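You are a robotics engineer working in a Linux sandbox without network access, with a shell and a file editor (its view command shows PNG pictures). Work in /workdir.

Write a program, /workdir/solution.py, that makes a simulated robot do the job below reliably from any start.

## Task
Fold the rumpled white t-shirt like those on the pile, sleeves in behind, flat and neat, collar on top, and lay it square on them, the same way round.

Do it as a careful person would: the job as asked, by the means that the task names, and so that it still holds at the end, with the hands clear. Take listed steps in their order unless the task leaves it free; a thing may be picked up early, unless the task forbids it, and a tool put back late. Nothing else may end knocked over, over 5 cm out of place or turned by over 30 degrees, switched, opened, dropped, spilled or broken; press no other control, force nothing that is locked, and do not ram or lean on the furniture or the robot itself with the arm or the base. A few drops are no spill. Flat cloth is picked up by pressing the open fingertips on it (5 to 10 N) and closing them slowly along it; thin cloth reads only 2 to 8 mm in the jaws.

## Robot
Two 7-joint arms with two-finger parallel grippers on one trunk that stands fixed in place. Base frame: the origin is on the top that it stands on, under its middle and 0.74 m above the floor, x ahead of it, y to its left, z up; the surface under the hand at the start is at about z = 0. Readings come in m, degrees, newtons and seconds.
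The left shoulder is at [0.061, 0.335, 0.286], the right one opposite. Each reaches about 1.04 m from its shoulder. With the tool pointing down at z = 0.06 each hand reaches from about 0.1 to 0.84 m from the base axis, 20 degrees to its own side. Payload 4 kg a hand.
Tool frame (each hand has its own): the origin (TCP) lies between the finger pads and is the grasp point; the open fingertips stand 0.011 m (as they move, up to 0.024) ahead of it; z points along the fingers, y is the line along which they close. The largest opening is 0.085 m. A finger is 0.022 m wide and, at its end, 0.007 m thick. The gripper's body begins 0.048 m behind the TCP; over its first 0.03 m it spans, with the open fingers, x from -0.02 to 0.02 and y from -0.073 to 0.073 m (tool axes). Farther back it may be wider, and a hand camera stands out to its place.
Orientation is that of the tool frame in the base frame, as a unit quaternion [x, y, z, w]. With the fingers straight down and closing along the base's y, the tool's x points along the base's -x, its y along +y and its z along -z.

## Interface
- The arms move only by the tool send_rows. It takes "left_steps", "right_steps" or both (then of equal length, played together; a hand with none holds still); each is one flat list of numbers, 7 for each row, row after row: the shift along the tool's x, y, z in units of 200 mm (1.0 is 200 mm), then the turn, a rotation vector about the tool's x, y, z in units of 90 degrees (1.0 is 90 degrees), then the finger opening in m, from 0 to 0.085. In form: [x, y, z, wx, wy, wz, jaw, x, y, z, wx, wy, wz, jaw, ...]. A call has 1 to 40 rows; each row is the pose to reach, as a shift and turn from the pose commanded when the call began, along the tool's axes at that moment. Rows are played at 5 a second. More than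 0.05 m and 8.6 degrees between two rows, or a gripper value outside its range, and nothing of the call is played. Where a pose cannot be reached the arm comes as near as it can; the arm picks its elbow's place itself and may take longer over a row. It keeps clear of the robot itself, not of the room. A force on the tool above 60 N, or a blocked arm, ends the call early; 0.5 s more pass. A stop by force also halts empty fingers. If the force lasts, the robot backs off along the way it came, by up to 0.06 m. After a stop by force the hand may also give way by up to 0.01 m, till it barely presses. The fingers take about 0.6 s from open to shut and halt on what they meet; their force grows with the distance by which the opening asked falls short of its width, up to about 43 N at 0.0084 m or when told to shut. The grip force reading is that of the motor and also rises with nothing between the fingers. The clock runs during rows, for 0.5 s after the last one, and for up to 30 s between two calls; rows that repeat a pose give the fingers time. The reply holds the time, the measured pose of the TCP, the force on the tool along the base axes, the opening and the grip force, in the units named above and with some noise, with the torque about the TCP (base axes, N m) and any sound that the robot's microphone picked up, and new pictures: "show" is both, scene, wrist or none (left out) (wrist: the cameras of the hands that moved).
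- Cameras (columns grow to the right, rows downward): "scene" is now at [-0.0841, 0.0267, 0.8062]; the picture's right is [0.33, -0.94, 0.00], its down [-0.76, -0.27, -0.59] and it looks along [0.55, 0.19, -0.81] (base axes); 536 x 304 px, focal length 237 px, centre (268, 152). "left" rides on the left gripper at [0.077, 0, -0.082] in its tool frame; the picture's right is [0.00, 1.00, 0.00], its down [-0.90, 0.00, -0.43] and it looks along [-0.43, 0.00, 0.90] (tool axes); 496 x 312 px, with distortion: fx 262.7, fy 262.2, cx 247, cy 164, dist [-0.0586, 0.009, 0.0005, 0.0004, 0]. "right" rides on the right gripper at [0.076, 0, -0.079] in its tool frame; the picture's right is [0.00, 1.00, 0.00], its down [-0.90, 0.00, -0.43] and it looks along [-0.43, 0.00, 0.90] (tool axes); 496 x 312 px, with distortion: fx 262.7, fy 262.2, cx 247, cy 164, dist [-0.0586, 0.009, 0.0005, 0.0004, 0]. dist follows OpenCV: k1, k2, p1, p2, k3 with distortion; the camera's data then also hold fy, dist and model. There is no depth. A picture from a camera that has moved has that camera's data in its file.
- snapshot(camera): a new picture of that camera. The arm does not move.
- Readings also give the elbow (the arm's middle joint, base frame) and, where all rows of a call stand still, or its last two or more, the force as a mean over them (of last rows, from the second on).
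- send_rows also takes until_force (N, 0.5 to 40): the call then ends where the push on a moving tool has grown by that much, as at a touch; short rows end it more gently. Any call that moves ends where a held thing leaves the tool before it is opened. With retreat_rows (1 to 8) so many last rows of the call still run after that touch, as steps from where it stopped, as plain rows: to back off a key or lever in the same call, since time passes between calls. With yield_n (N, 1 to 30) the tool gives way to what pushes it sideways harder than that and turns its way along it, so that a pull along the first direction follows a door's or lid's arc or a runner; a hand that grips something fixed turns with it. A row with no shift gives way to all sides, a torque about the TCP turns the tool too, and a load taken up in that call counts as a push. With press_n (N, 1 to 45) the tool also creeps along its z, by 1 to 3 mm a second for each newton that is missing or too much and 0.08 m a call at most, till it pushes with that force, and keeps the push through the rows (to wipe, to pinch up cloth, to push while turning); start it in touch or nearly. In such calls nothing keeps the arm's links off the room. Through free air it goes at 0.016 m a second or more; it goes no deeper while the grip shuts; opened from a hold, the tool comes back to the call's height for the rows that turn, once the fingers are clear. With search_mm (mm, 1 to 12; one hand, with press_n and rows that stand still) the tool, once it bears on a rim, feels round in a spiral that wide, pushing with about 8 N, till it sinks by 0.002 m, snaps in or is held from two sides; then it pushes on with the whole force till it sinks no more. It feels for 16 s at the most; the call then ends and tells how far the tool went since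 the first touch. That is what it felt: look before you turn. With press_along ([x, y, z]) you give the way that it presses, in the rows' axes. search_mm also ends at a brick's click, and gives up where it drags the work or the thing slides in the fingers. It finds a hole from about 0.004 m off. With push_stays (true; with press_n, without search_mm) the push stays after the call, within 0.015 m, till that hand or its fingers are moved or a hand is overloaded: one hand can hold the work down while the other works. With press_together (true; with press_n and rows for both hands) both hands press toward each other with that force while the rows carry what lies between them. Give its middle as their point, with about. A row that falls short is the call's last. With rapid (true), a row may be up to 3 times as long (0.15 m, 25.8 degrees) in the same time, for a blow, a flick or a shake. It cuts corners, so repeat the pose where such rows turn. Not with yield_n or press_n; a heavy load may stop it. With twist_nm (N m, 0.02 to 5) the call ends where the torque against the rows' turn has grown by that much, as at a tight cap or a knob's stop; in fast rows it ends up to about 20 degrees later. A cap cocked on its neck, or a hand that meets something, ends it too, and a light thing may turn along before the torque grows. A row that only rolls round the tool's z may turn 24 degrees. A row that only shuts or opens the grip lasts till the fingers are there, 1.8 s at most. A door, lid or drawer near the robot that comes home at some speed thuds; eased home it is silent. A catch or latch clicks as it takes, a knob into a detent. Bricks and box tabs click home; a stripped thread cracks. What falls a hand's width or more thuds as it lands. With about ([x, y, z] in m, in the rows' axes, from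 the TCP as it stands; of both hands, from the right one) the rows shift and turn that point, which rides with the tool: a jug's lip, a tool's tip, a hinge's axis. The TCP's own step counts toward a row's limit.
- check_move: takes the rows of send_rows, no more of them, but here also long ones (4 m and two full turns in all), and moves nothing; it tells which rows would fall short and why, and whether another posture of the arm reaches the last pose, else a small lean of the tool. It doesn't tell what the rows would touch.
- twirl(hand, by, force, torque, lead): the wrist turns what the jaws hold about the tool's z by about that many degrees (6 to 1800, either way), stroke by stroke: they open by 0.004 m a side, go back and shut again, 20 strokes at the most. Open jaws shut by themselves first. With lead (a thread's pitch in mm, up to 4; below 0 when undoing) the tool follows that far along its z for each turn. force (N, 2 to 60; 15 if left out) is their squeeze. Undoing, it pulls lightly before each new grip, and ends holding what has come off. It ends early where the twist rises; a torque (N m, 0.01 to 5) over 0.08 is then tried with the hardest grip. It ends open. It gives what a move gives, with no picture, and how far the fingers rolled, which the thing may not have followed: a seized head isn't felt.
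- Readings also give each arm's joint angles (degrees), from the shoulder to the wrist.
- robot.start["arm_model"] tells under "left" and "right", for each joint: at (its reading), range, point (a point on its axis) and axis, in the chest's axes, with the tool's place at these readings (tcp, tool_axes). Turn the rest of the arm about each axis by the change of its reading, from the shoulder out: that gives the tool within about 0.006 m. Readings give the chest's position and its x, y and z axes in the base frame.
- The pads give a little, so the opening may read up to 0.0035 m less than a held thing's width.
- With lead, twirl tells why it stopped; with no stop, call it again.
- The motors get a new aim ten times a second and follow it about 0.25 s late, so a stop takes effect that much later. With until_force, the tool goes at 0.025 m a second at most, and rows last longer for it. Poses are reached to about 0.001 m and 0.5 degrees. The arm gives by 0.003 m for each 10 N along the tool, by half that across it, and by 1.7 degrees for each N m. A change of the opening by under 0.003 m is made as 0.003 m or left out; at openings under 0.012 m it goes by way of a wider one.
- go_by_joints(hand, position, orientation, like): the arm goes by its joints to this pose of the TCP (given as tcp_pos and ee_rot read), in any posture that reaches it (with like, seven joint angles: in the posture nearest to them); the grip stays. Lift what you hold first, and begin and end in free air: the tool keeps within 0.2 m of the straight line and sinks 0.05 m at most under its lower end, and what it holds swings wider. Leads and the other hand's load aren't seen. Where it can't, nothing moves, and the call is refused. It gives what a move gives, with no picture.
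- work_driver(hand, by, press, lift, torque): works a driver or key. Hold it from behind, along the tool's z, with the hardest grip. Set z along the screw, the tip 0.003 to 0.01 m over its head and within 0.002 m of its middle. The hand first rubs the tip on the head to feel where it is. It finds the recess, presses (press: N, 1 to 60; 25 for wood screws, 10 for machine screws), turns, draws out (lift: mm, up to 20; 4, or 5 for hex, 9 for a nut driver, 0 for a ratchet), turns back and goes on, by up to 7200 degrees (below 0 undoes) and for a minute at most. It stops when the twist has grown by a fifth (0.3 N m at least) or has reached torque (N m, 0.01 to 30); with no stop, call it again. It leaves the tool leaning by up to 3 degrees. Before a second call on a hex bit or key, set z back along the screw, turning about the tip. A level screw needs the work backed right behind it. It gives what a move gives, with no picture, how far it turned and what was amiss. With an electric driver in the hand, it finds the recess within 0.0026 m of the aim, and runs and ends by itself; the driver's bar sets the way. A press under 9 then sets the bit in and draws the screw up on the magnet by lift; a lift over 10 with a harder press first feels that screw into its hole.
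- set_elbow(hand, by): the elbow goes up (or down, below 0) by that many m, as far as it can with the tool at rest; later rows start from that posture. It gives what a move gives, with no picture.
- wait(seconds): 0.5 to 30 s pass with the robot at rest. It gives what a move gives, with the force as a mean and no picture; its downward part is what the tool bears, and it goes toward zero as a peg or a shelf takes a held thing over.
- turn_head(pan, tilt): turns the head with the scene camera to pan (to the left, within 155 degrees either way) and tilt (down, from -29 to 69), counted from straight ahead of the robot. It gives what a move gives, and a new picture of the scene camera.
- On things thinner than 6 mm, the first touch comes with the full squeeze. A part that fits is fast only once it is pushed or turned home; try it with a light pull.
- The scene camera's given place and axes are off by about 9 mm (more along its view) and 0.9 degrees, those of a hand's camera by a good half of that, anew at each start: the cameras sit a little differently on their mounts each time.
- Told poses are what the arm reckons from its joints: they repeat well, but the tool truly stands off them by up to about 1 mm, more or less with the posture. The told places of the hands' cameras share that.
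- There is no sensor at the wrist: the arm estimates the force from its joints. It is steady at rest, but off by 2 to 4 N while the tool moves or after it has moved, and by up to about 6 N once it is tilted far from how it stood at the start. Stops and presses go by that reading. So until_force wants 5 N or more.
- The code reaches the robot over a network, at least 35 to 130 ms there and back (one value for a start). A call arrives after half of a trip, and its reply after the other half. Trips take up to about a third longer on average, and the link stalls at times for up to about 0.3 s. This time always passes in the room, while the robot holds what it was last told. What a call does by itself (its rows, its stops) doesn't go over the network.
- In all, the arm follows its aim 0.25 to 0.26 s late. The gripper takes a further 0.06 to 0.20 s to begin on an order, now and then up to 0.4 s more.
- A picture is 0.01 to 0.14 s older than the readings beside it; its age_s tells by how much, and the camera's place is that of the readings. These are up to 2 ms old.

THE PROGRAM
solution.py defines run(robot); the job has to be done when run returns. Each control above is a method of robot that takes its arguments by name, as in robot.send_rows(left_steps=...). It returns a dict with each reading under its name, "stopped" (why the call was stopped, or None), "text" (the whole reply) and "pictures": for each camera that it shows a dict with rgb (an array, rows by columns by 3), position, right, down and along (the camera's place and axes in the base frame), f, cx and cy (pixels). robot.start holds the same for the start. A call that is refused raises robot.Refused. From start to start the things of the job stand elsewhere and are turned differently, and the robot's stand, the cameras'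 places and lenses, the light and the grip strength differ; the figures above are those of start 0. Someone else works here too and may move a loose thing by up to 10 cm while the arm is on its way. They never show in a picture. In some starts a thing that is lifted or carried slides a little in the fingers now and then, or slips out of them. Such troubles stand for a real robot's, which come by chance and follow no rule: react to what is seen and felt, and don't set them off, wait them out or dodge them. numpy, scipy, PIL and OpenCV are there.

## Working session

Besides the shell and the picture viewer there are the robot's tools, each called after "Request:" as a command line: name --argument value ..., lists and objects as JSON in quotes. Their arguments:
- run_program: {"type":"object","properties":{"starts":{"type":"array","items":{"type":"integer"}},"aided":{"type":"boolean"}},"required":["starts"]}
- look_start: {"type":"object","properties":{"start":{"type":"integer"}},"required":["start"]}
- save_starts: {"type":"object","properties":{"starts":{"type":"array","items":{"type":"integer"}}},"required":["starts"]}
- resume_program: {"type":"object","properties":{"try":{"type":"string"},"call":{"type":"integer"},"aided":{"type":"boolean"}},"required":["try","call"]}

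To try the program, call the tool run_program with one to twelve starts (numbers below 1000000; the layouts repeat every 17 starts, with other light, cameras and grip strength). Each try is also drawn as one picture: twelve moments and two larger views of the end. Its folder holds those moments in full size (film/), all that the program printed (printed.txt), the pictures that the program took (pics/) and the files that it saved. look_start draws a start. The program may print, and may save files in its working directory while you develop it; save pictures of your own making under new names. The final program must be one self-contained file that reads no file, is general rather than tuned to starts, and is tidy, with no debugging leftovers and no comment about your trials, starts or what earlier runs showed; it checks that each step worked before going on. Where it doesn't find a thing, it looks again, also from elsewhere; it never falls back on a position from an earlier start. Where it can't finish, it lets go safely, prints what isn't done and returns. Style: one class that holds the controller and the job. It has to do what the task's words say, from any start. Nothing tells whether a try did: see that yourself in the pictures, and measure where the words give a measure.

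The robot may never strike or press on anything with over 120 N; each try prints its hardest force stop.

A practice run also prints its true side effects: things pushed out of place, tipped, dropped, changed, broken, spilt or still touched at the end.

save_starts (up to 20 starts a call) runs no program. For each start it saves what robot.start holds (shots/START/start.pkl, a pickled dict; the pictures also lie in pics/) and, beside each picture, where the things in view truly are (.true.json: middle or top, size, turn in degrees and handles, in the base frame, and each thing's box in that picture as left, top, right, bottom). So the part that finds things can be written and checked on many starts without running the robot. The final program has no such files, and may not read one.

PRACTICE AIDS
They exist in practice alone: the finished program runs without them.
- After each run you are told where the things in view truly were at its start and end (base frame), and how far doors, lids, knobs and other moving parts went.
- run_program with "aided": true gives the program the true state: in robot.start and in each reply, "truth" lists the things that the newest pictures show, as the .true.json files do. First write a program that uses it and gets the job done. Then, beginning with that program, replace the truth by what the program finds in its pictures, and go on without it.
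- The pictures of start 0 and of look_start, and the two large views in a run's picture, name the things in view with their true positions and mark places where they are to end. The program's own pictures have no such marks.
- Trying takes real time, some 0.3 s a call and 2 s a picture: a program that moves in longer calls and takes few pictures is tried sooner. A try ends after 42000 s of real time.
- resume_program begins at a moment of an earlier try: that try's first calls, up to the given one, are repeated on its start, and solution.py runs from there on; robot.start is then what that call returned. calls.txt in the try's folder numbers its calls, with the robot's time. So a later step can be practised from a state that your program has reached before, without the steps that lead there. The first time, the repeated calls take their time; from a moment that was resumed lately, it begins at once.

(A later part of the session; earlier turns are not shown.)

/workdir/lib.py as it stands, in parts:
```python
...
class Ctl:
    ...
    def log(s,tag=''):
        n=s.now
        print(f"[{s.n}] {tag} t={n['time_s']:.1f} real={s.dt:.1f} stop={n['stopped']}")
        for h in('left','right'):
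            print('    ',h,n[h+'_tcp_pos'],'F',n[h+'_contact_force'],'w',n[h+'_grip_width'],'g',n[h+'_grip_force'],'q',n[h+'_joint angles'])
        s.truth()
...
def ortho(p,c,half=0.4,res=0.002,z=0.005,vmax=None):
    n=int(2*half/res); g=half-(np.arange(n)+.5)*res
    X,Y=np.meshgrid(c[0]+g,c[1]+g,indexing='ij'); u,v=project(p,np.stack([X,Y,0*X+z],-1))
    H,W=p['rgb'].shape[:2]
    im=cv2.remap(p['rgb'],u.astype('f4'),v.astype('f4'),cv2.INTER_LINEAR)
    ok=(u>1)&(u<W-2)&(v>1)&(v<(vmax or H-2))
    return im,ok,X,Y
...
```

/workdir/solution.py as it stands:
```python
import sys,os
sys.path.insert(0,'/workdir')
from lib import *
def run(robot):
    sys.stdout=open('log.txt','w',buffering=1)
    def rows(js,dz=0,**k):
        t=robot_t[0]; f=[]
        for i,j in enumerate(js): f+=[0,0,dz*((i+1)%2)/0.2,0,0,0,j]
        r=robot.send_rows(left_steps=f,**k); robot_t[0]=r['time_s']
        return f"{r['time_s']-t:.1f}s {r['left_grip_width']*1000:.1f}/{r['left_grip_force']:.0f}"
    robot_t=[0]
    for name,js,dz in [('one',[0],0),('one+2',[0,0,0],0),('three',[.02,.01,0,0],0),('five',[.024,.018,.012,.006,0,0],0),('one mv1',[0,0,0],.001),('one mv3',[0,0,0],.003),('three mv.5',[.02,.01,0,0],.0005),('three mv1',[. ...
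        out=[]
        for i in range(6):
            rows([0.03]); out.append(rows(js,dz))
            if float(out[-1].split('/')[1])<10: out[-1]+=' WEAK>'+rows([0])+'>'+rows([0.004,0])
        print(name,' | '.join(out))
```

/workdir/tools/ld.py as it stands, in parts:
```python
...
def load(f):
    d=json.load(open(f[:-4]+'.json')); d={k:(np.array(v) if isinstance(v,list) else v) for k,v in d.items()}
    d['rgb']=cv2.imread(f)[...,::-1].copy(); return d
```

View /workdir/view/s.png

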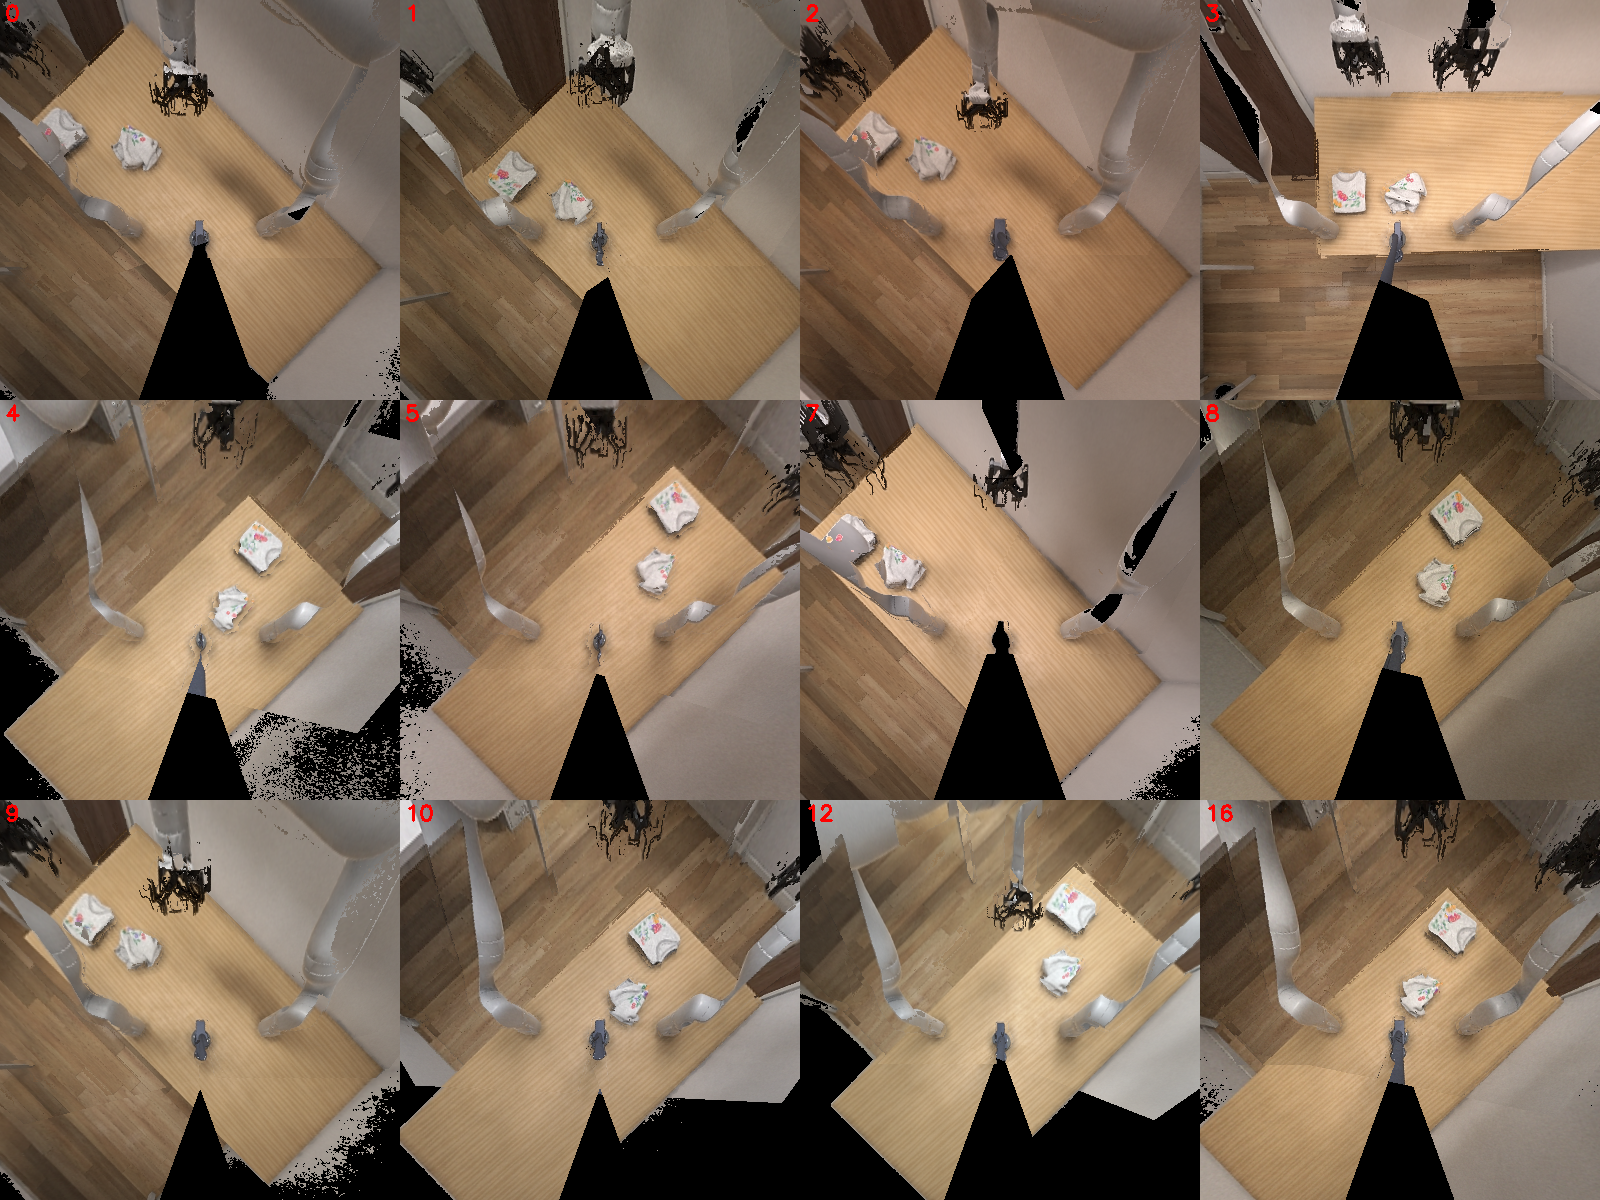

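```bash
cd /workdir; python - <<'E'
import glob,sys,pickle
sys.path[:0]=['/workdir','/workdir/tools']
from lib import *; from ld import load
T=[]
for d in sorted(glob.glob('runs/007_*')):
    f=sorted(glob.glob(d+'/pics/*_right.png'))[1]
    p=load(f); im,ok,X,Y=ortho(p,[0.25,0.05],0.3,0.0015,0.01)
    g=np.log(cv2.GaussianBlur(im.astype('f4'),(0,0),1)+4); a=g[...,0]-g[...,2]; b=g[...,1]-(g[...,0]+g[...,2])/2
    t=(X>0.38)&(X<0.45)&(abs(Y)<0.2)&ok; w=(abs(X-0.2)<0.02)&(abs(Y+0.08)<0.02)
    print(f, 'table',np.median(a[t]).round(2),a[t].std().round(3),np.median(b[t]).round(2),b[t].std().round(3),np.median(im[t],0),'cloth',np.median(a[w]).round(2),np.median(b[w]).round(2),np.median(im[w],0))
    T.append(im)
cv2.imwrite('view/s.png',np.vstack([np.hstack(T[i:i+4]) for i in range(0,8,4)])[...,::-1])
st=pickle.load(open('shots/0/start.pkl','rb'))
print(st.keys()); print(st['arm_model']['left']); print({k:v for k,v in st['pictures']['left'].items() if k!='rgb'})
E
grep -h -m2 TRUE runs/007_*/log.txt | cut -c1-60; cat runs/007_start37/printed.txt | tail -20
```

```text
runs/007_start105/pics/003_right.png table 0.46 0.023 0.03 0.005 [170. 138. 105.] cloth 0.04 -0.02 [167. 161. 161.]
runs/007_start122/pics/003_right.png table 0.53 0.028 0.07 0.003 [213. 174. 124.] cloth 0.12 0.02 [213. 204. 188.]
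runs/007_start139/pics/003_right.png table 0.43 0.023 0.03 0.002 [233. 194. 151.] cloth 0.03 -0.02 [236. 229. 229.]
runs/007_start156/pics/003_right.png table 0.43 0.022 0.05 0.005 [153. 129.  99.] cloth -0.01 -0.01 [152. 152. 153.]
runs/007_start173/pics/003_right.png table 0.45 0.023 0.05 0.003 [198. 166. 125.] cloth 0.04 0.01 [196. 193. 188.]
runs/007_start190/pics/003_right.png table 0.42 0.022 0.05 0.005 [200. 170. 131.] cloth 0.01 0.0 [202. 202. 200.]
runs/007_start20/pics/003_right.png table 0.42 0.022 0.04 0.005 [172. 144. 112.] cloth -0.01 -0.01 [171. 170. 173.]
runs/007_start3/pics/003_right.png table 0.49 0.026 0.04 0.004 [247. 199. 148.] cloth 0.08 -0.01 [246. 234. 225.]
runs/007_start37/pics/003_right.png table 0.44 0.023 0.06 0.005 [183. 156. 117.] cloth 0.0 0.01 [191. 193. 190.]
runs/007_start54/pics/003_right.png table 0.34 0.022 0.02 0.005 [167. 144. 118.] cloth -0.08 -0.03 [170. 173. 185.]
runs/007_start71/pics/004_right.png table 0.41 0.023 0.03 0.005 [149. 125.  98.] cloth -0.02 -0.02 [141. 139. 145.]
runs/007_start88/pics/004_right.png table 0.53 0.024 0.06 0.003 [200. 162. 115.] cloth 0.11 0.02 [198. 190. 177.]
dict_keys(['stopped', 'text', 'time_s', 'left_tcp_pos', 'left_ee_rot', 'left_contact_force', 'left_torque', 'left_grip_width', 'left_grip_force', 'left_joint angles', 'left_elbow', 'right_tcp_pos', 'right_ee_rot', 'right_contact_force', 'right_torque', 'right_grip_width', 'right_grip_force', 'right_joint angles', 'right_elbow', 'chest position', 'chest axes', 'head pan, tilt', 'pictures', 'arm_model'])
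{'at': [12.99, 16.14, 48.59, 84.73, -12.11, 84.56, -144.37], 'range': [[-175.0, 175.0], [-126.0, 126.0], [-175.0, 175.0], [2.0, 145.0], [-175.0, 175.0], [-117.0, 117.0], [-175.0, 175.0]], 'point': [[0.06, 0.33, -0.1283], [0.0612, 0.3352, 0.0], [0.1196, 0.3283, 0.2021], [0.1801, 0.31, 0.4029], [0.3523, 0.4257, 0.3818], [0.4381, 0.487, 0.3718], [0.4383, 0.4868, 0.2043]], 'axis': [[0.0, 0.0, -1.0], [0.2248, 0.9744, 0.0], [0.2708, -0.0625, 0.9606], [-0.5534, 0.8064, 0.2085], [0.8092, 0.5798, -0.0947], [-0.5825, 0.8128, -0.0005], [0.0004, -0.0003, -1.0]], 'slides': [False, False, False, False, False, False, False], 'tcp': [0.4383, 0.4868, 0.0623], 'tool_axes': [[-1.0, 0.0001, -0.0004], [0.0001, 1.0, -0.0003], [0.0004, -0.0003, -1.0]]}
{'position': array([0.3613, 0.486 , 0.4306]), 'right': array([-2.e-04,  1.e+00, -8.e-04]), 'down': array([9.021e-01, 6.000e-04, 4.315e-01]), 'along': array([ 4.315e-01, -7.000e-04, -9.021e-01]), 'f': 262.7, 'cx': 247.0, 'cy': 164.0, 'fy': 262.2, 'dist': array([-0.0586,  0.009 ,  0.0005,  0.0004,  0.    ]), 'model': 'radial', 'age_s': 0.044}
     TRUE {'centre': [0.239, -0.055, 0.024], 'corners': [[0.
     TRUE {'centre': [0.238, -0.055, 0.023], 'corners': [[0.
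     TRUE {'centre': [0.239, -0.055, 0.024], 'corners': [[0.
     TRUE {'centre': [0.238, -0.056, 0.023], 'corners': [[0.
     TRUE {'centre': [0.239, -0.055, 0.024], 'corners': [[0.
     TRUE {'centre': [0.239, -0.055, 0.023], 'corners': [[0.
     TRUE {'centre': [0.239, -0.055, 0.024], 'corners': [[0.
     TRUE {'centre': [0.238, -0.056, 0.022], 'corners': [[0.
     TRUE {'centre': [0.239, -0.055, 0.024], 'corners': [[0.
     TRUE {'centre': [0.238, -0.055, 0.022], 'corners': [[0.
     TRUE {'centre': [0.239, -0.055, 0.024], 'corners': [[0.
     TRUE {'centre': [0.238, -0.055, 0.022], 'corners': [[0.
     TRUE {'centre': [0.239, -0.055, 0.024], 'corners': [[0.
     TRUE {'centre': [0.237, -0.055, 0.022], 'corners': [[0.
     TRUE {'centre': [0.239, -0.056, 0.024], 'corners': [[0.
     TRUE {'centre': [0.238, -0.056, 0.022], 'corners': [[0.
     TRUE {'centre': [0.239, -0.055, 0.024], 'corners': [[0.
     TRUE {'centre': [0.239, -0.055, 0.023], 'corners': [[0.
     TRUE {'centre': [0.239, -0.055, 0.024], 'corners': [[0.
     TRUE {'centre': [0.238, -0.056, 0.022], 'corners': [[0.
     TRUE {'centre': [0.239, -0.055, 0.024], 'corners': [[0.
     TRUE {'centre': [0.239, -0.055, 0.023], 'corners': [[0.
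     TRUE {'centre': [0.239, -0.055, 0.024], 'corners': [[0.
     TRUE {'centre': [0.238, -0.055, 0.022], 'corners': [[0.
```

View /workdir/view/s.png

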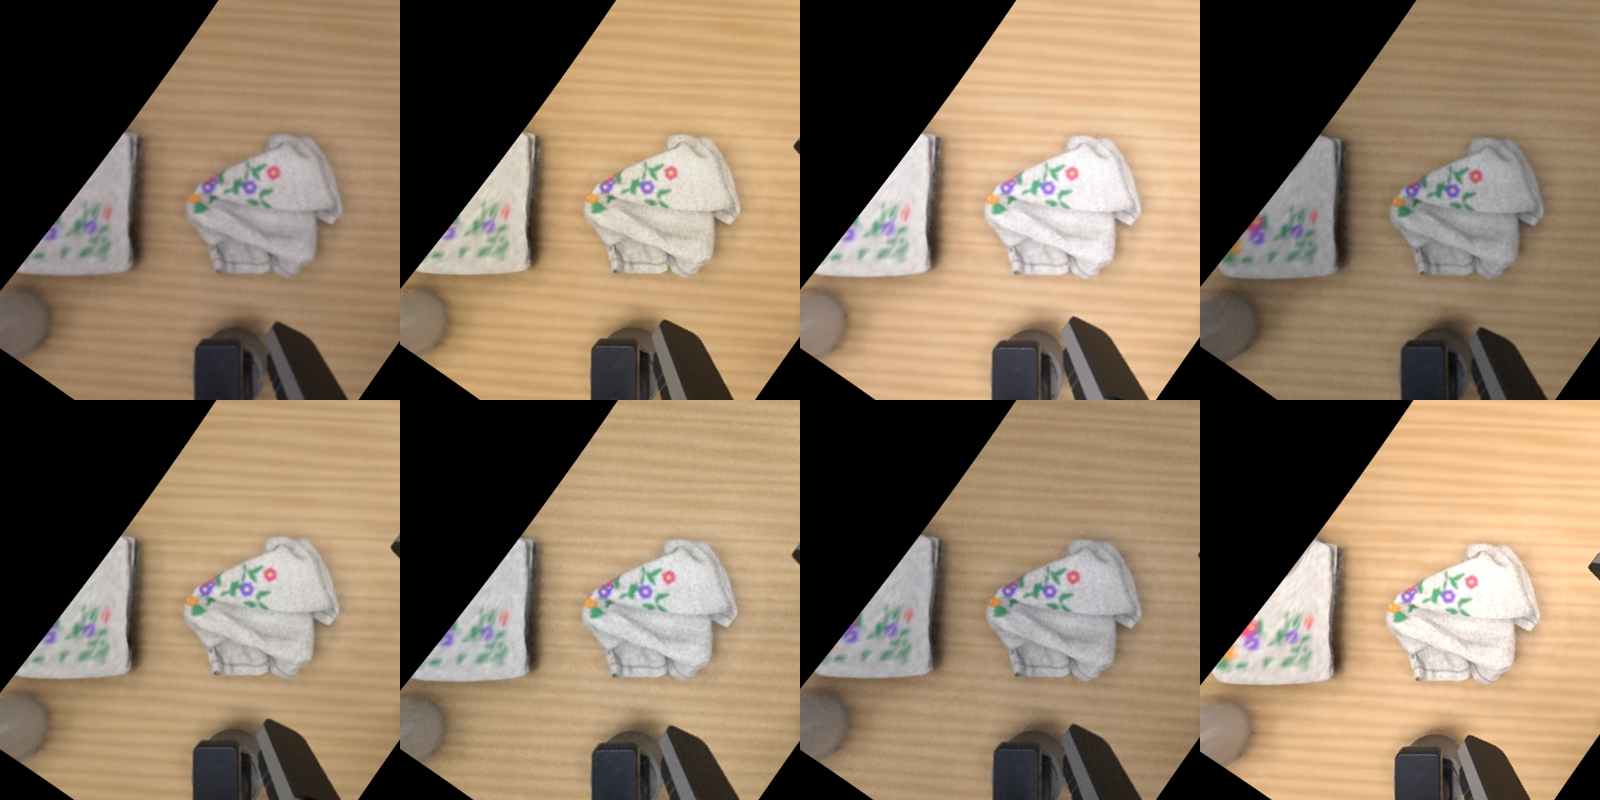

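```bash
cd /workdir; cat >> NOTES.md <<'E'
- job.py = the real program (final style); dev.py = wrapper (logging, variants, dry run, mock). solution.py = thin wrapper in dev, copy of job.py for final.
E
cat > job.py <<'E'
"""Spreads out a rumpled t-shirt, folds it and lays it on the pile of folded ones.

Places on the table are complex numbers x + iy in the base frame, directions are
complex numbers of length 1. A hand's pose is [x, y, z, yaw, lean x, lean y, jaw]:
the tool points down with its x at azimuth yaw, then its fingers tip along lean.
On the shirt, the real part runs from the hem to the collar, the imaginary part across.
"""
from types import SimpleNamespace

import cv2
import numpy as np
from scipy import ndimage, optimize
from scipy.spatial.transform import Rotation

HANDS = ("left", "right")
OTHER = {"left": "right", "right": "left"}
BASE = {"left": 0.06 + 0.33j, "right": 0.06 - 0.33j}
SHOULDER_Z, UPPER_ARM, FOREARM, HAND = 0.286, 0.421, 0.314, 0.31
RADII = np.array([0.055, 0.055, 0.055, 0.05, 0.05, 0.05, 0.045, 0.045, 0.045, 0.022, 0.035], "f4")
STAND = np.array([[x, 0, 0.09, 0.04] for x in (0.01, -0.05, -0.11)]
                 + [[-0.16, 0, z, 0.04] for z in np.arange(0.1, 0.75, 0.08)] + [[-0.1, 0, 0.8, 0.1]]
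                 + [[b.real, b.imag, z, 0.05] for b in BASE.values() for z in (0.04, 0.12, 0.2, 0.28)])
FINGER = 0.024          # how far the shut fingertips stand ahead of the TCP
BITE = 0.032            # how far from the cloth's edge the inner finger lands
HOVER = 0.12
FEASIBLE = 8.0          # highest cost of a movement that is still tried

HALF_PATTERN = np.array([0.157j, 0.255 + 0.157j, 0.24 + 0.185j, 0.305 + 0.245j,
                         0.387 + 0.128j, 0.425 + 0.058j, 0.41 + 0.025j])
PATTERN = np.concatenate([HALF_PATTERN, HALF_PATTERN[::-1].conj()])
HALF_WIDTH, LENGTH, MIDDLE = 0.157, 0.425, 0.22
HOLDS = {"shoulders": (0.389 + 0.125j, -1), "hem": (0.135j, 1)}
CELL = 0.0025


def unit(v):
    return v / np.maximum(np.abs(v), 1e-9)


def dot(a, b):
    return (a * np.conj(b)).real


def vector(at, z):
    return np.stack(np.broadcast_arrays(np.real(at), np.imag(at), z), -1)


def place(v):
    return v[..., 0] + 1j * v[..., 1]


def pose(at, z, yaw, lean=0j, jaw=0.0):
    return np.stack(np.broadcast_arrays(np.real(at), np.imag(at), z, yaw, np.real(lean), np.imag(lean), jaw), -1)


def changed(p, shift=0j, z=None, jaw=None):
    return pose(place(p) + shift, p[2] if z is None else z, p[3], place(p[4:]), p[6] if jaw is None else jaw)


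def tool_axes(p):
    """The tool's x and z axes at a pose."""
    lean, flat = place(p[..., 4:]), np.exp(1j * p[..., 3])
    angle, way = np.abs(lean), unit(lean)
    along = dot(flat, way)
    return (vector(flat + along * way * (np.cos(angle) - 1), along * np.sin(angle)),
            vector(way * np.sin(angle), -np.cos(angle)))


def rotation(p):
    x, z = tool_axes(p)
    return Rotation.from_matrix(np.stack([x, np.cross(z, x), z], -1))


def over(value, limit, scale):
    """A cost that grows with the square of what goes beyond a limit."""
    return (np.maximum(value - limit, 0) / scale) ** 2


def box_distance(at, box):
    local = (at - box.centre) / box.way
    a, b = np.abs(local.real) - box.length / 2, np.abs(local.imag) - box.width / 2
    return np.hypot(np.maximum(a, 0), np.maximum(b, 0)) + np.minimum(np.maximum(a, b), 0)


def grid(centre, half, cell=CELL):
    steps = np.arange(-half, half, cell)
    return centre + steps[:, None] + 1j * steps


def sample(image, cells, at, order=1):
    """The values of a top view at any places."""
    index = (np.asarray(at) - cells[0, 0]) / (cells[1, 0] - cells[0, 0]).real
    values = ndimage.map_coordinates(image.astype("f4", copy=False), [index.real.ravel(), index.imag.ravel()],
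                                     order=order, mode="nearest")
    return values.reshape(index.shape)


def grown(mask, cells):
    disc = cv2.getStructuringElement(cv2.MORPH_ELLIPSE, (2 * abs(cells) + 1,) * 2)
    return (cv2.dilate if cells > 0 else cv2.erode)(mask.astype("u1"), disc) > 0


def border(mask):
    """Row and column of each cell round a blob, in their order."""
    contours = cv2.findContours(mask.astype("u1"), cv2.RETR_EXTERNAL, cv2.CHAIN_APPROX_NONE)[0]
    return tuple(max(contours, key=len)[:, 0, ::-1].T)


class Mishap(Exception):
    """A step did not work; the shirt has to be looked at again."""


class Stuck(Exception):
    """The job cannot go on."""


class ShirtFolder:
    def __init__(self, robot):
        self.robot, self.now = robot, robot.start
        self.jaw = {hand: 0.085 for hand in HANDS}
        self.edges, self.pile, self.last_seen = [], None, None
        self.pattern_cells = grid(MIDDLE, 0.6)
        inside = np.zeros(self.pattern_cells.shape, "u1")
        corners = (PATTERN - self.pattern_cells[0, 0]) / CELL
        cv2.fillPoly(inside, [np.round(16 * np.c_[corners.imag, corners.real]).astype("i4")], 1, shift=4)
        self.pattern_field = (CELL * (ndimage.distance_transform_edt(1 - inside)
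                                      - ndimage.distance_transform_edt(inside) + inside)).astype("f4")
        self.creases = self.list_creases()

    # ------------------------------------------------------------------ moving

    def pose_of(self, hand):
        at = np.array(self.now[hand + "_tcp_pos"])
        axes = Rotation.from_quat(self.now[hand + "_ee_rot"]).as_matrix()
        lean = unit(place(axes[:, 2])) * np.arccos(np.clip(-axes[2, 2], -1, 1))
        yaw = np.angle(place(Rotation.from_rotvec([-lean.imag, lean.real, 0]).apply(axes[:, 0])))
        rough = np.angle(place(at) - BASE[hand]) - np.radians(self.now[hand + "_joint angles"][6])
        return pose(place(at), at[2], rough + np.angle(np.exp(1j * (yaw - rough))), lean, self.jaw[hand])

    def rows_through(self, ways, step=0.044, turn=7.5):
        """Cuts the ways through key poses into rows, as many for each hand."""
        keys = np.array([[self.pose_of(hand), *way] for hand, way in ways.items()])
        rows = []
        for a, b in zip(keys.swapaxes(0, 1)[:-1], keys.swapaxes(0, 1)[1:]):
            change = b - a
            angle = np.degrees(np.linalg.norm(change[:, 3:6], axis=1) + 0.3 * np.abs(change[:, 3]) * np.minimum(
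                np.linalg.norm(change[:, 4:6], axis=1), 0.5))
            count = int(np.ceil(max(1, np.linalg.norm(change[:, :3], axis=1).max() / step, angle.max() / turn)))
            rows += [a + change * (i + 1) / count for i in range(count)]
        return dict(zip(ways, np.array(rows).swapaxes(0, 1)))

    def steps_for(self, rows):
        steps = {}
        for hand, poses in rows.items():
            start = self.pose_of(hand)
            back = rotation(start).inv()
            steps[hand + "_steps"] = np.c_[back.apply(poses[:, :3] - start[:3]) / 0.2,
                                           (back * rotation(poses)).as_rotvec() / (np.pi / 2),
                                           poses[:, 6]].round(5).ravel().tolist()
        return steps

    def move(self, ways, show=None):
        """Takes the hands through their key poses together."""
        rows = self.rows_through(ways)
        while True:
            turned = np.max([(rotation(self.pose_of(hand)).inv() * rotation(poses)).magnitude()
                             for hand, poses in rows.items()], axis=0)
            count = min(40, int(np.argmax(np.append(turned, 9) > 2.9)))
            last = count == len(turned)
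            part = {hand: poses[:count] for hand, poses in rows.items()}
            try:
                self.now = self.robot.send_rows(**self.steps_for(part), **({"show": show} if show and last else {}))
            except self.robot.Refused as refusal:
                raise Mishap(f"a move was refused: {refusal}")
            astray = max(np.linalg.norm(self.pose_of(hand)[:3] - poses[-1, :3]) for hand, poses in part.items())
            if self.now["stopped"] or astray > 0.012:
                for hand in part:
                    width = self.now[hand + "_grip_width"]
                    self.jaw[hand] = width if width > 0.02 else 0.0
                raise Mishap(f"a move ended early: {self.now['stopped'] or 'out of reach'}")
            self.jaw.update({hand: poses[-1, 6] for hand, poses in part.items()})
            if last:
                return
            rows = {hand: poses[count:] for hand, poses in rows.items()}

    def travel(self, goals, show=None):
        """Takes empty hands through the air, in the order that keeps the arms best apart."""
        low = {hand: [changed(self.pose_of(hand), z=HOVER)] for hand in goals if self.pose_of(hand)[2] < HOVER - 0.02}
        if low:
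            self.move(low)
        share = np.linspace(0, 1, 13)
        best = None
        for rise in (0, 0.12, 0.24):
            for order in ((share, share), (2 * share, 2 * share - 1), (2 * share - 1, 2 * share)):
                ways = {}
                for hand, done in zip(HANDS, np.clip(order, 0, 1)):
                    start = self.pose_of(hand)
                    ways[hand] = start + done[:, None] * (goals.get(hand, start) - start)
                    ways[hand][:, 2] += rise * np.sin(np.pi * done) * (hand in goals)
                (left, left_body), (right, right_body) = (self.strain(hand, ways[hand]) for hand in HANDS)
                cost = (left + right + self.clash(left_body[:, None], right_body[:, None])[:, 0, 0])[1:-1].max()
                cost += 4 * rise + (order[0] is not share)
                if best is None or cost < best[0]:
                    best = cost, ways, rise == 0 and order[0] is share
        _, ways, direct = best
        try:
            self.move({hand: ways[hand][-1 if direct else 1:] for hand in goals}, show)
        except Mishap:
            self.repose(goals, show)

    def repose(self, goals, show):
        """Reaches the goals by a change of posture where the straight way is barred."""
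        for hand in sorted(goals, key=lambda h: -abs(place(goals[h]) - BASE[OTHER[h]])):
            try:
                self.now = self.robot.go_by_joints(hand=hand, position=goals[hand][:3].tolist(),
                                                   orientation=rotation(goals[hand]).as_quat().tolist(),
                                                   like=self.posture(hand, goals[hand]))
            except self.robot.Refused as refusal:
                raise Mishap(f"the {hand} hand cannot get there: {refusal}")
        self.move({hand: [goal] for hand, goal in goals.items()}, show)

    def posture(self, hand, p):
        """Joint angles with the elbow up, about right for a pose."""
        body = self.strain(hand, p)[1]
        way = unit(place(body[5]) - BASE[hand])
        links = body[2] - vector(BASE[hand], SHOULDER_Z), body[5] - body[2], p[:3] - body[5]
        upper, fore, tool = (np.arctan2(dot(place(link), way), link[2]) % (2 * np.pi) for link in links)
        upper = np.angle(np.exp(1j * upper))
        return np.degrees([-np.angle(way), upper, 0, fore - upper, 0, tool - fore, np.angle(way) - p[3]]).tolist()

    # ---------------------------------------------------------------- planning

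    def room(self, at, with_pile=True):
        """How far a place on the table is from its edges and from what stands on it."""
        gaps = [distance - dot(at, normal) for normal, distance, _ in self.edges]
        gaps += [np.abs(at - base) - 0.05 for base in BASE.values()]
        gaps += [np.abs(at) - 0.045, np.abs(at - np.clip(np.real(at), -0.16, 0)) - 0.03]
        if self.pile and with_pile:
            gaps.append(box_distance(at, self.pile))
        return np.min(gaps, axis=0)

    def strain(self, hand, p):
        """The cost of poses for one arm, and balls that stand for the arm there."""
        x, z = tool_axes(p)
        tcp, shoulder = p[..., :3], vector(BASE[hand], SHOULDER_Z)
        wrist = tcp - HAND * z
        out, height = place(wrist) - BASE[hand], wrist[..., 2] - SHOULDER_Z
        reach = np.hypot(np.abs(out), height)
        span = np.clip(reach, 0.24, 0.734)
        rise = np.arctan2(height, np.abs(out)) + np.arccos(
            (UPPER_ARM ** 2 + span ** 2 - FOREARM ** 2) / (2 * UPPER_ARM * span))
        elbow = shoulder + UPPER_ARM * vector(unit(out) * np.cos(rise), np.sin(rise))
        bend = np.arccos(np.clip(((wrist - elbow) * z).sum(-1) / FOREARM, -1, 1))
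        body = np.stack([shoulder + share * (elbow - shoulder) for share in (0.45, 0.72, 1)]
                        + [elbow + share * (wrist - elbow) for share in (0.33, 0.66, 1)]
                        + [tcp - back * z for back in (0.23, 0.16, 0.09, 0.02)]
                        + [tcp + 0.075 * x - 0.1 * z], -2).astype("f4")
        gap = (self.distances(body[..., 4:, :], STAND[:, :3].astype("f4"))
               - RADII[4:, None] - STAND[:, 3].astype("f4")).min((-1, -2))
        cost = (over(reach, 0.69, 0.018) + over(0.275, reach, 0.014) + over(0.12, np.abs(out), 0.03)
                + over(np.degrees(bend), 100, 7) + over(0.03, gap, 0.015)
                + over(np.degrees(np.abs(p[..., 3] - np.angle(out))), 135, 17))
        for normal, distance, is_wall in self.edges:
            if is_wall:
                cost = cost + over(0.06, (distance - dot(place(body), normal) - RADII).min(-1), 0.015)
        return cost, body

    @staticmethod
    def distances(a, b):
        squares = (a * a).sum(-1)[..., None] + (b * b).sum(-1)[..., None, :] - 2 * a @ b.swapaxes(-1, -2)
        return np.sqrt(np.maximum(squares, 0))

    def clash(self, one, other):
        """The cost of each posture of one arm together with each posture of the other."""
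        flat = [body.reshape(*body.shape[:-3], -1, 3) for body in (one, other)]
        gaps = self.distances(*flat) - np.tile(RADII, other.shape[-3])
        gaps = gaps.reshape(*gaps.shape[:-2], one.shape[-3], len(RADII), -1) - RADII[:, None]
        gaps = gaps.min(-2)
        return over(0.05, gaps.reshape(*gaps.shape[:-1], -1, len(RADII)).min(-1), 0.02)

    def plan(self, at, z, across, hands=HANDS, turned=None):
        """The best tool poses for ways of the TCPs, and their cost.

        at and across (the line along which the fingers close) are indexed by
        candidate, hand and key pose. turned holds the yaws that hands start with.
        """
        at, z, across = np.broadcast_arrays(at, z, across)
        costs, bodies, poses = [], [], []
        for i, hand in enumerate(hands):
            here, height = at[:, i, :, None, None], z[:, i, :, None, None]
            out = unit(here - BASE[hand])
            yaw = np.unwrap(np.angle(across[:, i]))[..., None, None] + np.array([[np.pi / 2], [-np.pi / 2]])
            twist = yaw - np.angle(out)
            yaw = yaw - 2 * np.pi * np.round((twist.max(1) + twist.min(1))[:, None] / (4 * np.pi))
            lean = np.where(height < 0.14, np.exp(1j * yaw) * np.radians([0, 11, -11, 22, -22]),
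                            out * np.radians([0, 14, -14, 28, 42]))
            options = pose(here, height, yaw, lean)
            cost, body = self.strain(hand, options)
            cost += (np.abs(lean) / np.where(height < 0.06, 0.35, 1.2)) ** 2 + 0.02 * (yaw - np.angle(out)) ** 2
            if turned and hand in turned:
                cost += over(np.abs(yaw[:, :1] - turned[hand]), 1.2, 0.3)
            costs.append(cost.reshape(*cost.shape[:2], 10))
            bodies.append(body.reshape(*cost.shape[:2], 10, -1, 3))
            poses.append(options)
        count, keys = costs[0].shape[:2]
        if len(hands) == 1:
            total = costs[0].reshape(count, keys, 2, 5)
        else:
            total = costs[0][..., None] + costs[1][..., None, :] + self.clash(*bodies)
            total = total.reshape(count, keys, 2, 5, 2, 5).swapaxes(3, 4).reshape(count, keys, 4, 25)
        least = total.min(-1)
        summed = 0.7 * least.max(1) + 0.3 * least.mean(1)
        each, key, flips = np.arange(count)[:, None], np.arange(keys), summed.argmin(1)[:, None]
        leans = total[each, key, flips].argmin(-1)
        choices = [(flips, leans)] if len(hands) == 1 else [(flips // 2, leans // 5), (flips % 2, leans % 5)]
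        return summed.min(1), np.stack([p[each, key, flip, lean] for p, (flip, lean) in zip(poses, choices)], 1)

    def plan_either(self, at, z, across):
        """Like plan, with whichever hand suits each way; also tells where they were swapped."""
        at, z, across = np.broadcast_arrays(at, z, across)
        (cost, poses), (other, swapped) = (self.plan(at[:, ::i], z[:, ::i], across[:, ::i]) for i in (1, -1))
        swap = other < cost
        return np.minimum(cost, other), np.where(swap[:, None, None, None], swapped, poses), swap

    def crowding(self, origin, way, points, margin=0.03):
        """The cost of cloth with these points lying at each of the given places."""
        cells = grid(0.3, 1.2, 0.005)
        room = sample(self.room(cells), cells, origin[:, None] + way[:, None] * points, order=0)
        return over(margin, room, 0.02).max(1) + 0.1 * over(margin, room, 0.02).sum(1)

    def placements(self, points, handled, count, margin=0.03):
        """Roomy places and turns for cloth whose handled points are to be in reach."""
        spots = grid(0.3, 0.6, 0.015).ravel()
        spots = spots[(self.room(spots) > 0.06) & (spots.real > 0)]
        found = []
        for way in np.exp(1j * np.radians(np.arange(0, 360, 7.5))):
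            origin = spots - way * points.mean()
            reach = np.abs((origin[:, None] + way * handled)[..., None] - np.array(list(BASE.values())))
            awkward = over(reach, 0.58, 0.06) + over(0.3, reach, 0.07)
            found.append((origin, np.full(len(origin), way), awkward.min(-1).max(-1) + 0.3 * awkward.mean((-1, -2))))
        origin, way, awkward = (np.array(part) for part in zip(*found))
        crowding = self.crowding(origin.ravel(), way.ravel(), points, margin).reshape(origin.shape)
        picks = []
        for turn, cost in enumerate(crowding + awkward):
            for _ in range(count):
                best = cost.argmin()
                if cost[best] < (crowding + awkward).min() + 20:
                    picks.append((turn, best))
                cost = cost + 2.0 * np.exp(-(np.abs(origin[turn] - origin[turn, best]) / 0.04) ** 2)
                cost[best] = np.inf
        picks = tuple(np.array(picks).T)
        return origin[picks], way[picks], crowding[picks]

    # ------------------------------------------------------------------ seeing

    def hiders(self, camera):
        """Balls that stand for the parts of the robot that a camera may see."""
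        balls = [STAND[STAND[:, 2] < 0.6] + [0, 0, 0, 0.008]]
        for hand in HANDS:
            p = self.pose_of(hand)
            x, z = tool_axes(p)
            joints = [vector(BASE[hand], SHOULDER_Z), np.array(self.now[hand + "_elbow"]), p[:3] - HAND * z]
            links = [np.linspace(a, b, 10) for a, b in zip(joints, joints[1:])]
            if hand == camera:
                y, width = np.cross(z, x), self.now[hand + "_grip_width"]
                balls += [[[*(p[:3] + side * y * (width / 2 + out) + ahead * z), radius]] for side in (1, -1)
                          for ahead, out, radius in ((0.012, 0.004, 0.017), (-0.005, 0.007, 0.019),
                                                     (-0.022, 0.012, 0.022), (-0.04, 0.018, 0.026))]
            else:
                links += [np.linspace(joints[2], p[:3] - 0.03 * z, 8), [p[:3] + 0.06 * x - 0.1 * z]]
            balls += [np.c_[link, np.full(len(link), 0.068)] for link in links]
        return np.concatenate(balls)

    @staticmethod
    def flattened(picture, cells, z):
        """A picture as it maps onto a level plane, and where it reaches."""
        rays = vector(cells, z) - picture["position"]
        depth = np.maximum(rays @ picture["along"], 1e-3)
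        x, y = rays @ picture["right"] / depth, rays @ picture["down"] / depth
        k1, k2, p1, p2, k3 = picture.get("dist", np.zeros(5))
        r2 = np.minimum(x * x + y * y, 2.5)
        gain = 1 + r2 * (k1 + r2 * (k2 + r2 * k3))
        u = picture["cx"] + picture["f"] * (x * gain + 2 * p1 * x * y + p2 * (r2 + 2 * x * x))
        v = picture["cy"] + picture.get("fy", picture["f"]) * (y * gain + p1 * (r2 + 2 * y * y) + 2 * p2 * x * y)
        rows, columns = picture["rgb"].shape[:2]
        inside = (u > 1) & (u < columns - 2) & (v > 1) & (v < rows - 2)
        rgb = cv2.remap(np.asarray(picture["rgb"]), u.astype("f4"), v.astype("f4"), cv2.INTER_LINEAR)
        return rgb.astype("f4"), inside

    def top_view(self, camera, cells, z=0.004, with_pile=True):
        """The newest picture of a camera as seen from above, sorted into table, cloth and print."""
        picture = self.now["pictures"][camera]
        rgb, seen = self.flattened(picture, cells, z)
        eye, balls = np.asarray(picture["position"]), self.hiders(camera)
        rays = vector(cells[1::3, 1::3], z) - eye
        along = (rays / np.linalg.norm(rays, axis=-1, keepdims=True)) @ (balls[:, :3] - eye).T
        hidden = ((along > 0) & (((balls[:, :3] - eye) ** 2).sum(1) - along ** 2 < balls[:, 3] ** 2)).any(-1)
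        seen &= cv2.resize(hidden.astype("f4"), cells.shape) < 0.3
        free = self.room(cells, with_pile) > 0.008 if self.edges else np.abs(cells) < 0.35
        if self.pile and with_pile:
            seen &= box_distance(cells + (place(eye) - cells) * self.pile.top / eye[2], self.pile) > 0.008
        logs = np.log(cv2.GaussianBlur(rgb, (0, 0), 0.7) + 4)
        tint = logs[..., 0] - logs[..., 2] + 1.5j * (logs[..., 1] - (logs[..., 0] + logs[..., 2]) / 2)
        sure = tint[seen & free] if (seen & free).any() else tint.ravel()
        sure = sure[np.abs(sure.real - np.percentile(sure.real, 80)) < 0.1]
        tint = tint - np.median(sure.real) - 1j * np.median(sure.imag)
        off_line = np.abs(tint - np.clip(tint.real / -0.42, -0.2, 1.25) * (-0.42 - 0.07j))
        return SimpleNamespace(cells=cells, rgb=rgb, tint=tint, free=free, visible=seen, seen=seen & free,
                               cloth=np.abs(tint) > 0.21, ink=off_line > 0.17,
                               slant=np.where(seen, np.abs(cells - place(eye)) / eye[2], 9))

    @staticmethod
    def merged(views):
        """One top view that has each cell from the picture that sees it best."""
        best = np.argmin([view.slant for view in views], axis=0)
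        rows, columns = np.indices(best.shape)
        return SimpleNamespace(**{name: np.array([vars(view)[name] for view in views])[best, rows, columns]
                                  for name in vars(views[0])})

    @staticmethod
    def blobs(view, least=0.004):
        """The masks of the pieces of cloth in a top view, largest first."""
        cell = abs(view.cells[1, 0] - view.cells[0, 0])
        mask = grown(grown(grown(view.cloth & view.seen, -1), 3), -2)
        labels, count = ndimage.label(ndimage.binary_fill_holes(mask))
        masks = [labels == i + 1 for i in range(count)]
        return sorted((m for m in masks if m.sum() * cell ** 2 > least), key=lambda m: -m.sum())

    def pan_round(self, pans):
        views = []
        for pan in pans:
            self.now = self.robot.turn_head(pan=pan, tilt=58)
            views.append(self.top_view("scene", grid(0.2, 1.15, 0.005), 0.0))
        return views

    def find_table(self):
        """Finds the four edges of the table, and which of them run along a wall."""
        views = self.pan_round((-120, -60, 120, 60, 0))
        cells, points, normals = views[0].cells, [], []
        best = np.argmax([grown(v.visible, -4) * (2 - np.abs(np.angle(cells * np.exp(-1j * np.radians(pan)))) / 2)
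                          for v, pan in zip(views, (-120, -60, 120, 60, 0))], axis=0)
        whole = self.merged(views)
        typical = np.median((whole.rgb[..., 0] - whole.rgb[..., 2])[whole.seen & ~whole.cloth])
        for i, view in enumerate(views):
            warmth = cv2.GaussianBlur(np.maximum(view.rgb[..., 0] - view.rgb[..., 2], 0) / typical, (0, 0), 1.5)
            slope = -(np.gradient(warmth, axis=0) + 1j * np.gradient(warmth, axis=1))
            steep = (np.abs(slope) > 0.015) & grown(view.visible, -4) & (best == i)
            at, normal = cells[steep], unit(slope[steep])
            inner, outer = (sample(warmth, cells, at + side * 0.02 * normal) for side in (-1, 1))
            crest = np.all([np.abs(slope[steep]) >= sample(np.abs(slope), cells, at + side * 0.005 * normal)
                            for side in (-1, 1)], axis=0)
            keep = crest & (inner > 0.62) & (outer < 0.8 * inner)
            points.append(at[keep])
            normals.append(normal[keep])
        points, normals = np.concatenate(points), np.concatenate(normals)
        ways = np.exp(1j * np.radians(np.arange(0, 360, 0.5)))
        votes = np.array([np.histogram(dot(points, way)[dot(normals, way) > 0.94], 300, (0, 1.5))[0] for way in ways])
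        votes = ndimage.gaussian_filter1d(votes.astype(float), 1.5, axis=1)
        votes[:, :10] = 0
        for i in votes.max(1).reshape(4, -1).sum(0).argmax() + np.arange(4) * len(ways) // 4:
            distance = 0.005 * votes[i].argmax() + 0.0025 if votes[i].max() > 8 else 1.0
            self.edges.append((ways[i], distance, False))
        gaps = np.array([distance - dot(cells, normal) for normal, distance, _ in self.edges])
        for i, (normal, distance, _) in enumerate(self.edges):
            beyond = whole.visible & (gaps[i] < -0.02) & (gaps[i] > -0.15) & (np.delete(gaps, i, 0).min(0) > 0)
            self.edges[i] = normal, distance, not beyond.any() or (whole.tint.real[beyond] < -0.15).mean() > 0.45

    def likely_places(self):
        """Where cloth may lie: what the head camera shows, then all over the table."""
        view = self.merged(self.pan_round((-45, 45, 0)))
        yield from (view.cells[mask].mean() for mask in self.blobs(view, 0.006))
        spots = grid(0.25, 0.9, 0.3).ravel()
        yield from (spot for spot in sorted(spots, key=lambda s: abs(s - 0.35))
                    if self.room(spot, False) > 0 and min(abs(spot - base) for base in BASE.values()) < 0.8)

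    @staticmethod
    def eye_pose(hand, target, height, aside=0.0):
        """The pose from which a hand's camera looks down at a place."""
        camera = BASE[hand] + unit(target - BASE[hand]) * (np.clip(np.abs(target - BASE[hand]), 0.33, 0.66) + aside)
        out = unit(camera - BASE[hand])
        lean = np.arctan2(dot(target - camera, out), height) + np.radians(19)
        return pose(camera + out * (0.082 * np.sin(lean) - 0.077 * np.cos(lean)),
                    height - 0.082 * np.cos(lean) - 0.077 * np.sin(lean), np.angle(out), out * lean, 0.085)

    def parking(self, hand, other_poses, target):
        """A pose that keeps a hand out of the other's way and off a place, and its cost."""
        out = np.exp(1j * np.radians(np.arange(-100, 101, 10)))[:, None]
        poses = pose(BASE[hand] + out * np.array([0.26, 0.36]), 0.3, np.angle(out), 0j, 0.085).reshape(-1, 7)
        cost, body = self.strain(hand, poses)
        cost += self.clash(body, self.strain(OTHER[hand], other_poses)[1]).max(1)
        cost += over(0.36, np.abs(place(body[:, 5:]) - target).min(1), 0.1)
        cost += 2 * np.abs(place(poses) - place(self.pose_of(hand))) + over(0, poses[:, 0], 0.1)
        return poses[cost.argmin()], cost.min()

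    def watch(self, target, height, aside=0.0, hands=HANDS):
        """Brings a hand's camera over a place and takes a picture; returns that hand."""
        options = []
        for hand in hands:
            eye = self.eye_pose(hand, target, height, aside)
            park, cost = self.parking(OTHER[hand], eye[None], target)
            cost += self.strain(hand, eye)[0] + over(0.3, abs(target - BASE[hand]), 0.1)
            cost += over(abs(target - BASE[hand]), 0.66, 0.1) + abs(place(eye) - place(self.pose_of(hand)))
            options.append((cost, hand, {hand: eye, OTHER[hand]: park}))
        _, hand, goals = min(options, key=lambda option: option[0])
        self.travel(goals, show="wrist")
        return hand

    @staticmethod
    def box_round(view, mask):
        points = view.cells[border(mask)]
        centre, size, angle = cv2.minAreaRect(np.c_[points.real, points.imag].astype("f4"))
        way = np.exp(1j * np.radians(angle + (90 if size[1] > size[0] else 0)))
        local = (view.cells[mask] - complex(*centre)) / way
        ends = [np.percentile(part, [2, 98]) for part in (local.real, local.imag)]
        length, width = (np.ptp(end) / 0.96 for end in ends)
        return SimpleNamespace(centre=complex(*centre) + way * complex(ends[0].mean(), ends[1].mean()), way=way,
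                               length=length, width=width, fill=mask.sum() * CELL ** 2 / (size[0] * size[1]))

    def find_pile(self):
        """Finds the pile's outline, height and collar side; way points to the collar."""
        known, self.pile = self.pile, None
        for spots in ([known.centre] if known else [], self.likely_places()):
            for spot in spots:
                view = self.top_view(self.watch(spot, 0.5), grid(spot, 0.5), 0.03)
                boxes = [self.box_round(view, mask) for mask in self.blobs(view, 0.012)]
                for box in sorted(boxes, key=lambda b: abs(b.centre - known.centre) if known else -b.fill):
                    if box.fill > 0.75 and (not known or abs(box.centre - known.centre) < 0.18):
                        self.pile = self.measure_pile(box.centre, known)
                        if self.pile:
                            return
        self.pile = known
        if not known:
            raise Stuck("the pile of folded shirts was not found")

    def measure_pile(self, centre, known):
        hand = self.watch(centre, 0.42)
        cells = grid(centre, 0.3)
        top = known.top if known else 0.04
        for _ in range(1 if known else 2):
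            view = self.top_view(hand, cells, top - 0.005)
            mask = min(self.blobs(view, 0.012), key=lambda m: abs(cells[m].mean() - centre), default=None)
            if mask is None:
                return None
            box = self.box_round(view, mask)
            if box.fill < 0.88 or not 0.14 < box.width < box.length < 0.35:
                return None
            if not known:
                known, first = box, self.now["pictures"][hand]
                self.watch(centre, 0.42, -0.12 if abs(centre - BASE[hand]) > 0.45 else 0.12, [hand])
                top = self.height_from(first, self.now["pictures"][hand], cells, grown(mask, -8))
                self.watch(centre, 0.42, hands=[hand])
        ink = view.ink & grown(mask, -4)
        if ink.any() and dot(cells[ink].mean() - box.centre, box.way) > 0:
            box.way = -box.way
        box.top = top
        return box

    def height_from(self, one, other, cells, mask):
        """The height at which two pictures of a level surface agree best."""
        heights, scores = np.arange(0.005, 0.15, 0.002), []
        for z in heights:
            a, b = (self.flattened(picture, cells, z)[0] for picture in (one, other))
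            a, b = ((cv2.GaussianBlur(im, (0, 0), 1) / (cv2.GaussianBlur(im, (0, 0), 6) + 1))[mask] for im in (a, b))
            scores.append(np.corrcoef(a.ravel(), b.ravel())[0, 1])
        return heights[np.argmax(scores)]

    def outlined(self, view, mask):
        """Adds one blob to a view, with the points of its outline that are plainly seen."""
        ring = border(mask)
        view.mask, view.ring, view.plain = mask, view.cells[ring], grown(view.seen, -3)[ring]
        view.outline, view.centre = view.ring[view.plain], view.cells[mask].mean()
        view.cut = view.ring[grown(view.free & ~view.seen, 3)[ring] & grown(view.free, -8)[ring]]
        return view

    def look(self, height=0.56):
        """A top view of the whole shirt."""
        for spots in ([] if self.last_seen is None else [self.last_seen], self.likely_places()):
            for spot in spots:
                views, cells, target, view = [], grid(spot, 0.55), spot, None
                while len(views) < 3:
                    views.append(self.top_view(self.watch(target, height), cells))
                    whole = self.merged(views)
                    masks = self.blobs(whole, 0.008)
                    if not masks:
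                        break
                    view = self.outlined(whole, masks[0])
                    if len(view.cut) < 8 and abs(view.centre - spot) < 0.12 + len(views) - 1:
                        break
                    target = view.centre
                    if len(view.cut) >= 8:
                        target = (view.cut[len(view.cut) // 4] + view.cut.mean()) / 2
                if view and len(view.outline) > 40:
                    self.last_seen = view.centre
                    return view
        raise Stuck("the shirt was not found")

    # ------------------------------------------------------- reading the shirt

    def pattern_distance(self, at):
        return sample(self.pattern_field, self.pattern_cells, at)

    @staticmethod
    def mirrored(at, normal, offset):
        return at - 2 * normal * (dot(at - MIDDLE, normal) - offset)

    def creased_distance(self, at, normal, offset):
        """Signed distance to the outline of a shirt that is folded over along one line."""
        both = np.minimum(self.pattern_distance(at), self.pattern_distance(self.mirrored(at, normal, offset)))
        return np.maximum(both, dot(at - MIDDLE, normal) - offset)

    def list_creases(self):
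        """Lines along which the shirt may lie folded over, with its middle and area then."""
        cells, creases = grid(MIDDLE, 0.36, 0.01).ravel(), []
        lines = [(angle, offset) for angle in np.radians(np.arange(0, 360, 10)) for offset in np.arange(0, 0.22, 0.02)]
        for angle, offset in lines + [(0, 0.5)]:
            inside = self.creased_distance(cells, np.exp(1j * angle), offset) < 0
            creases.append((angle, offset, cells[inside].mean(), inside.sum() * 1e-4))
        return [np.array(column) for column in zip(*creases)]

    @staticmethod
    def fitted(view, distance, guess):
        """Fits origin, turn and further numbers of a shape to the outline in a view."""
        def misses(p, at):
            return distance((at - complex(p[0], p[1])) * np.exp(-1j * p[2]), *p[3:])
        p = optimize.least_squares(misses, guess, args=(view.outline[::3],), loss="cauchy", f_scale=0.005,
                                   diff_step=None, x_scale=0.05, max_nfev=40).x
        near = view.seen[::2, ::2] & (np.abs(view.cells[::2, ::2] - view.centre) < 0.45)
        model, real = misses(p, view.cells[::2, ::2][near]) < 0, view.mask[::2, ::2][near]
        return SimpleNamespace(origin=complex(p[0], p[1]), way=np.exp(1j * p[2]), rest=p[3:],
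                               match=(model & real).sum() / max(1, (model | real).sum()),
                               miss=np.minimum(np.abs(misses(p, view.outline)), 0.02).mean())

    def recognise(self, view):
        """The shirt that explains a view best, flat or folded over along one line."""
        area = view.mask.sum() * CELL ** 2
        angle, offset, middle, size = self.creases
        near = np.argsort(np.abs(np.log(size / area / 1.05)))[:220]
        angle, offset, middle = angle[near], offset[near], middle[near]
        points = view.outline[np.linspace(0, len(view.outline) - 1, 50).astype(int)] - view.centre
        turns = np.radians(np.arange(0, 360, 7.5))
        local = points * np.exp(-1j * turns)[:, None, None] + middle[:, None]
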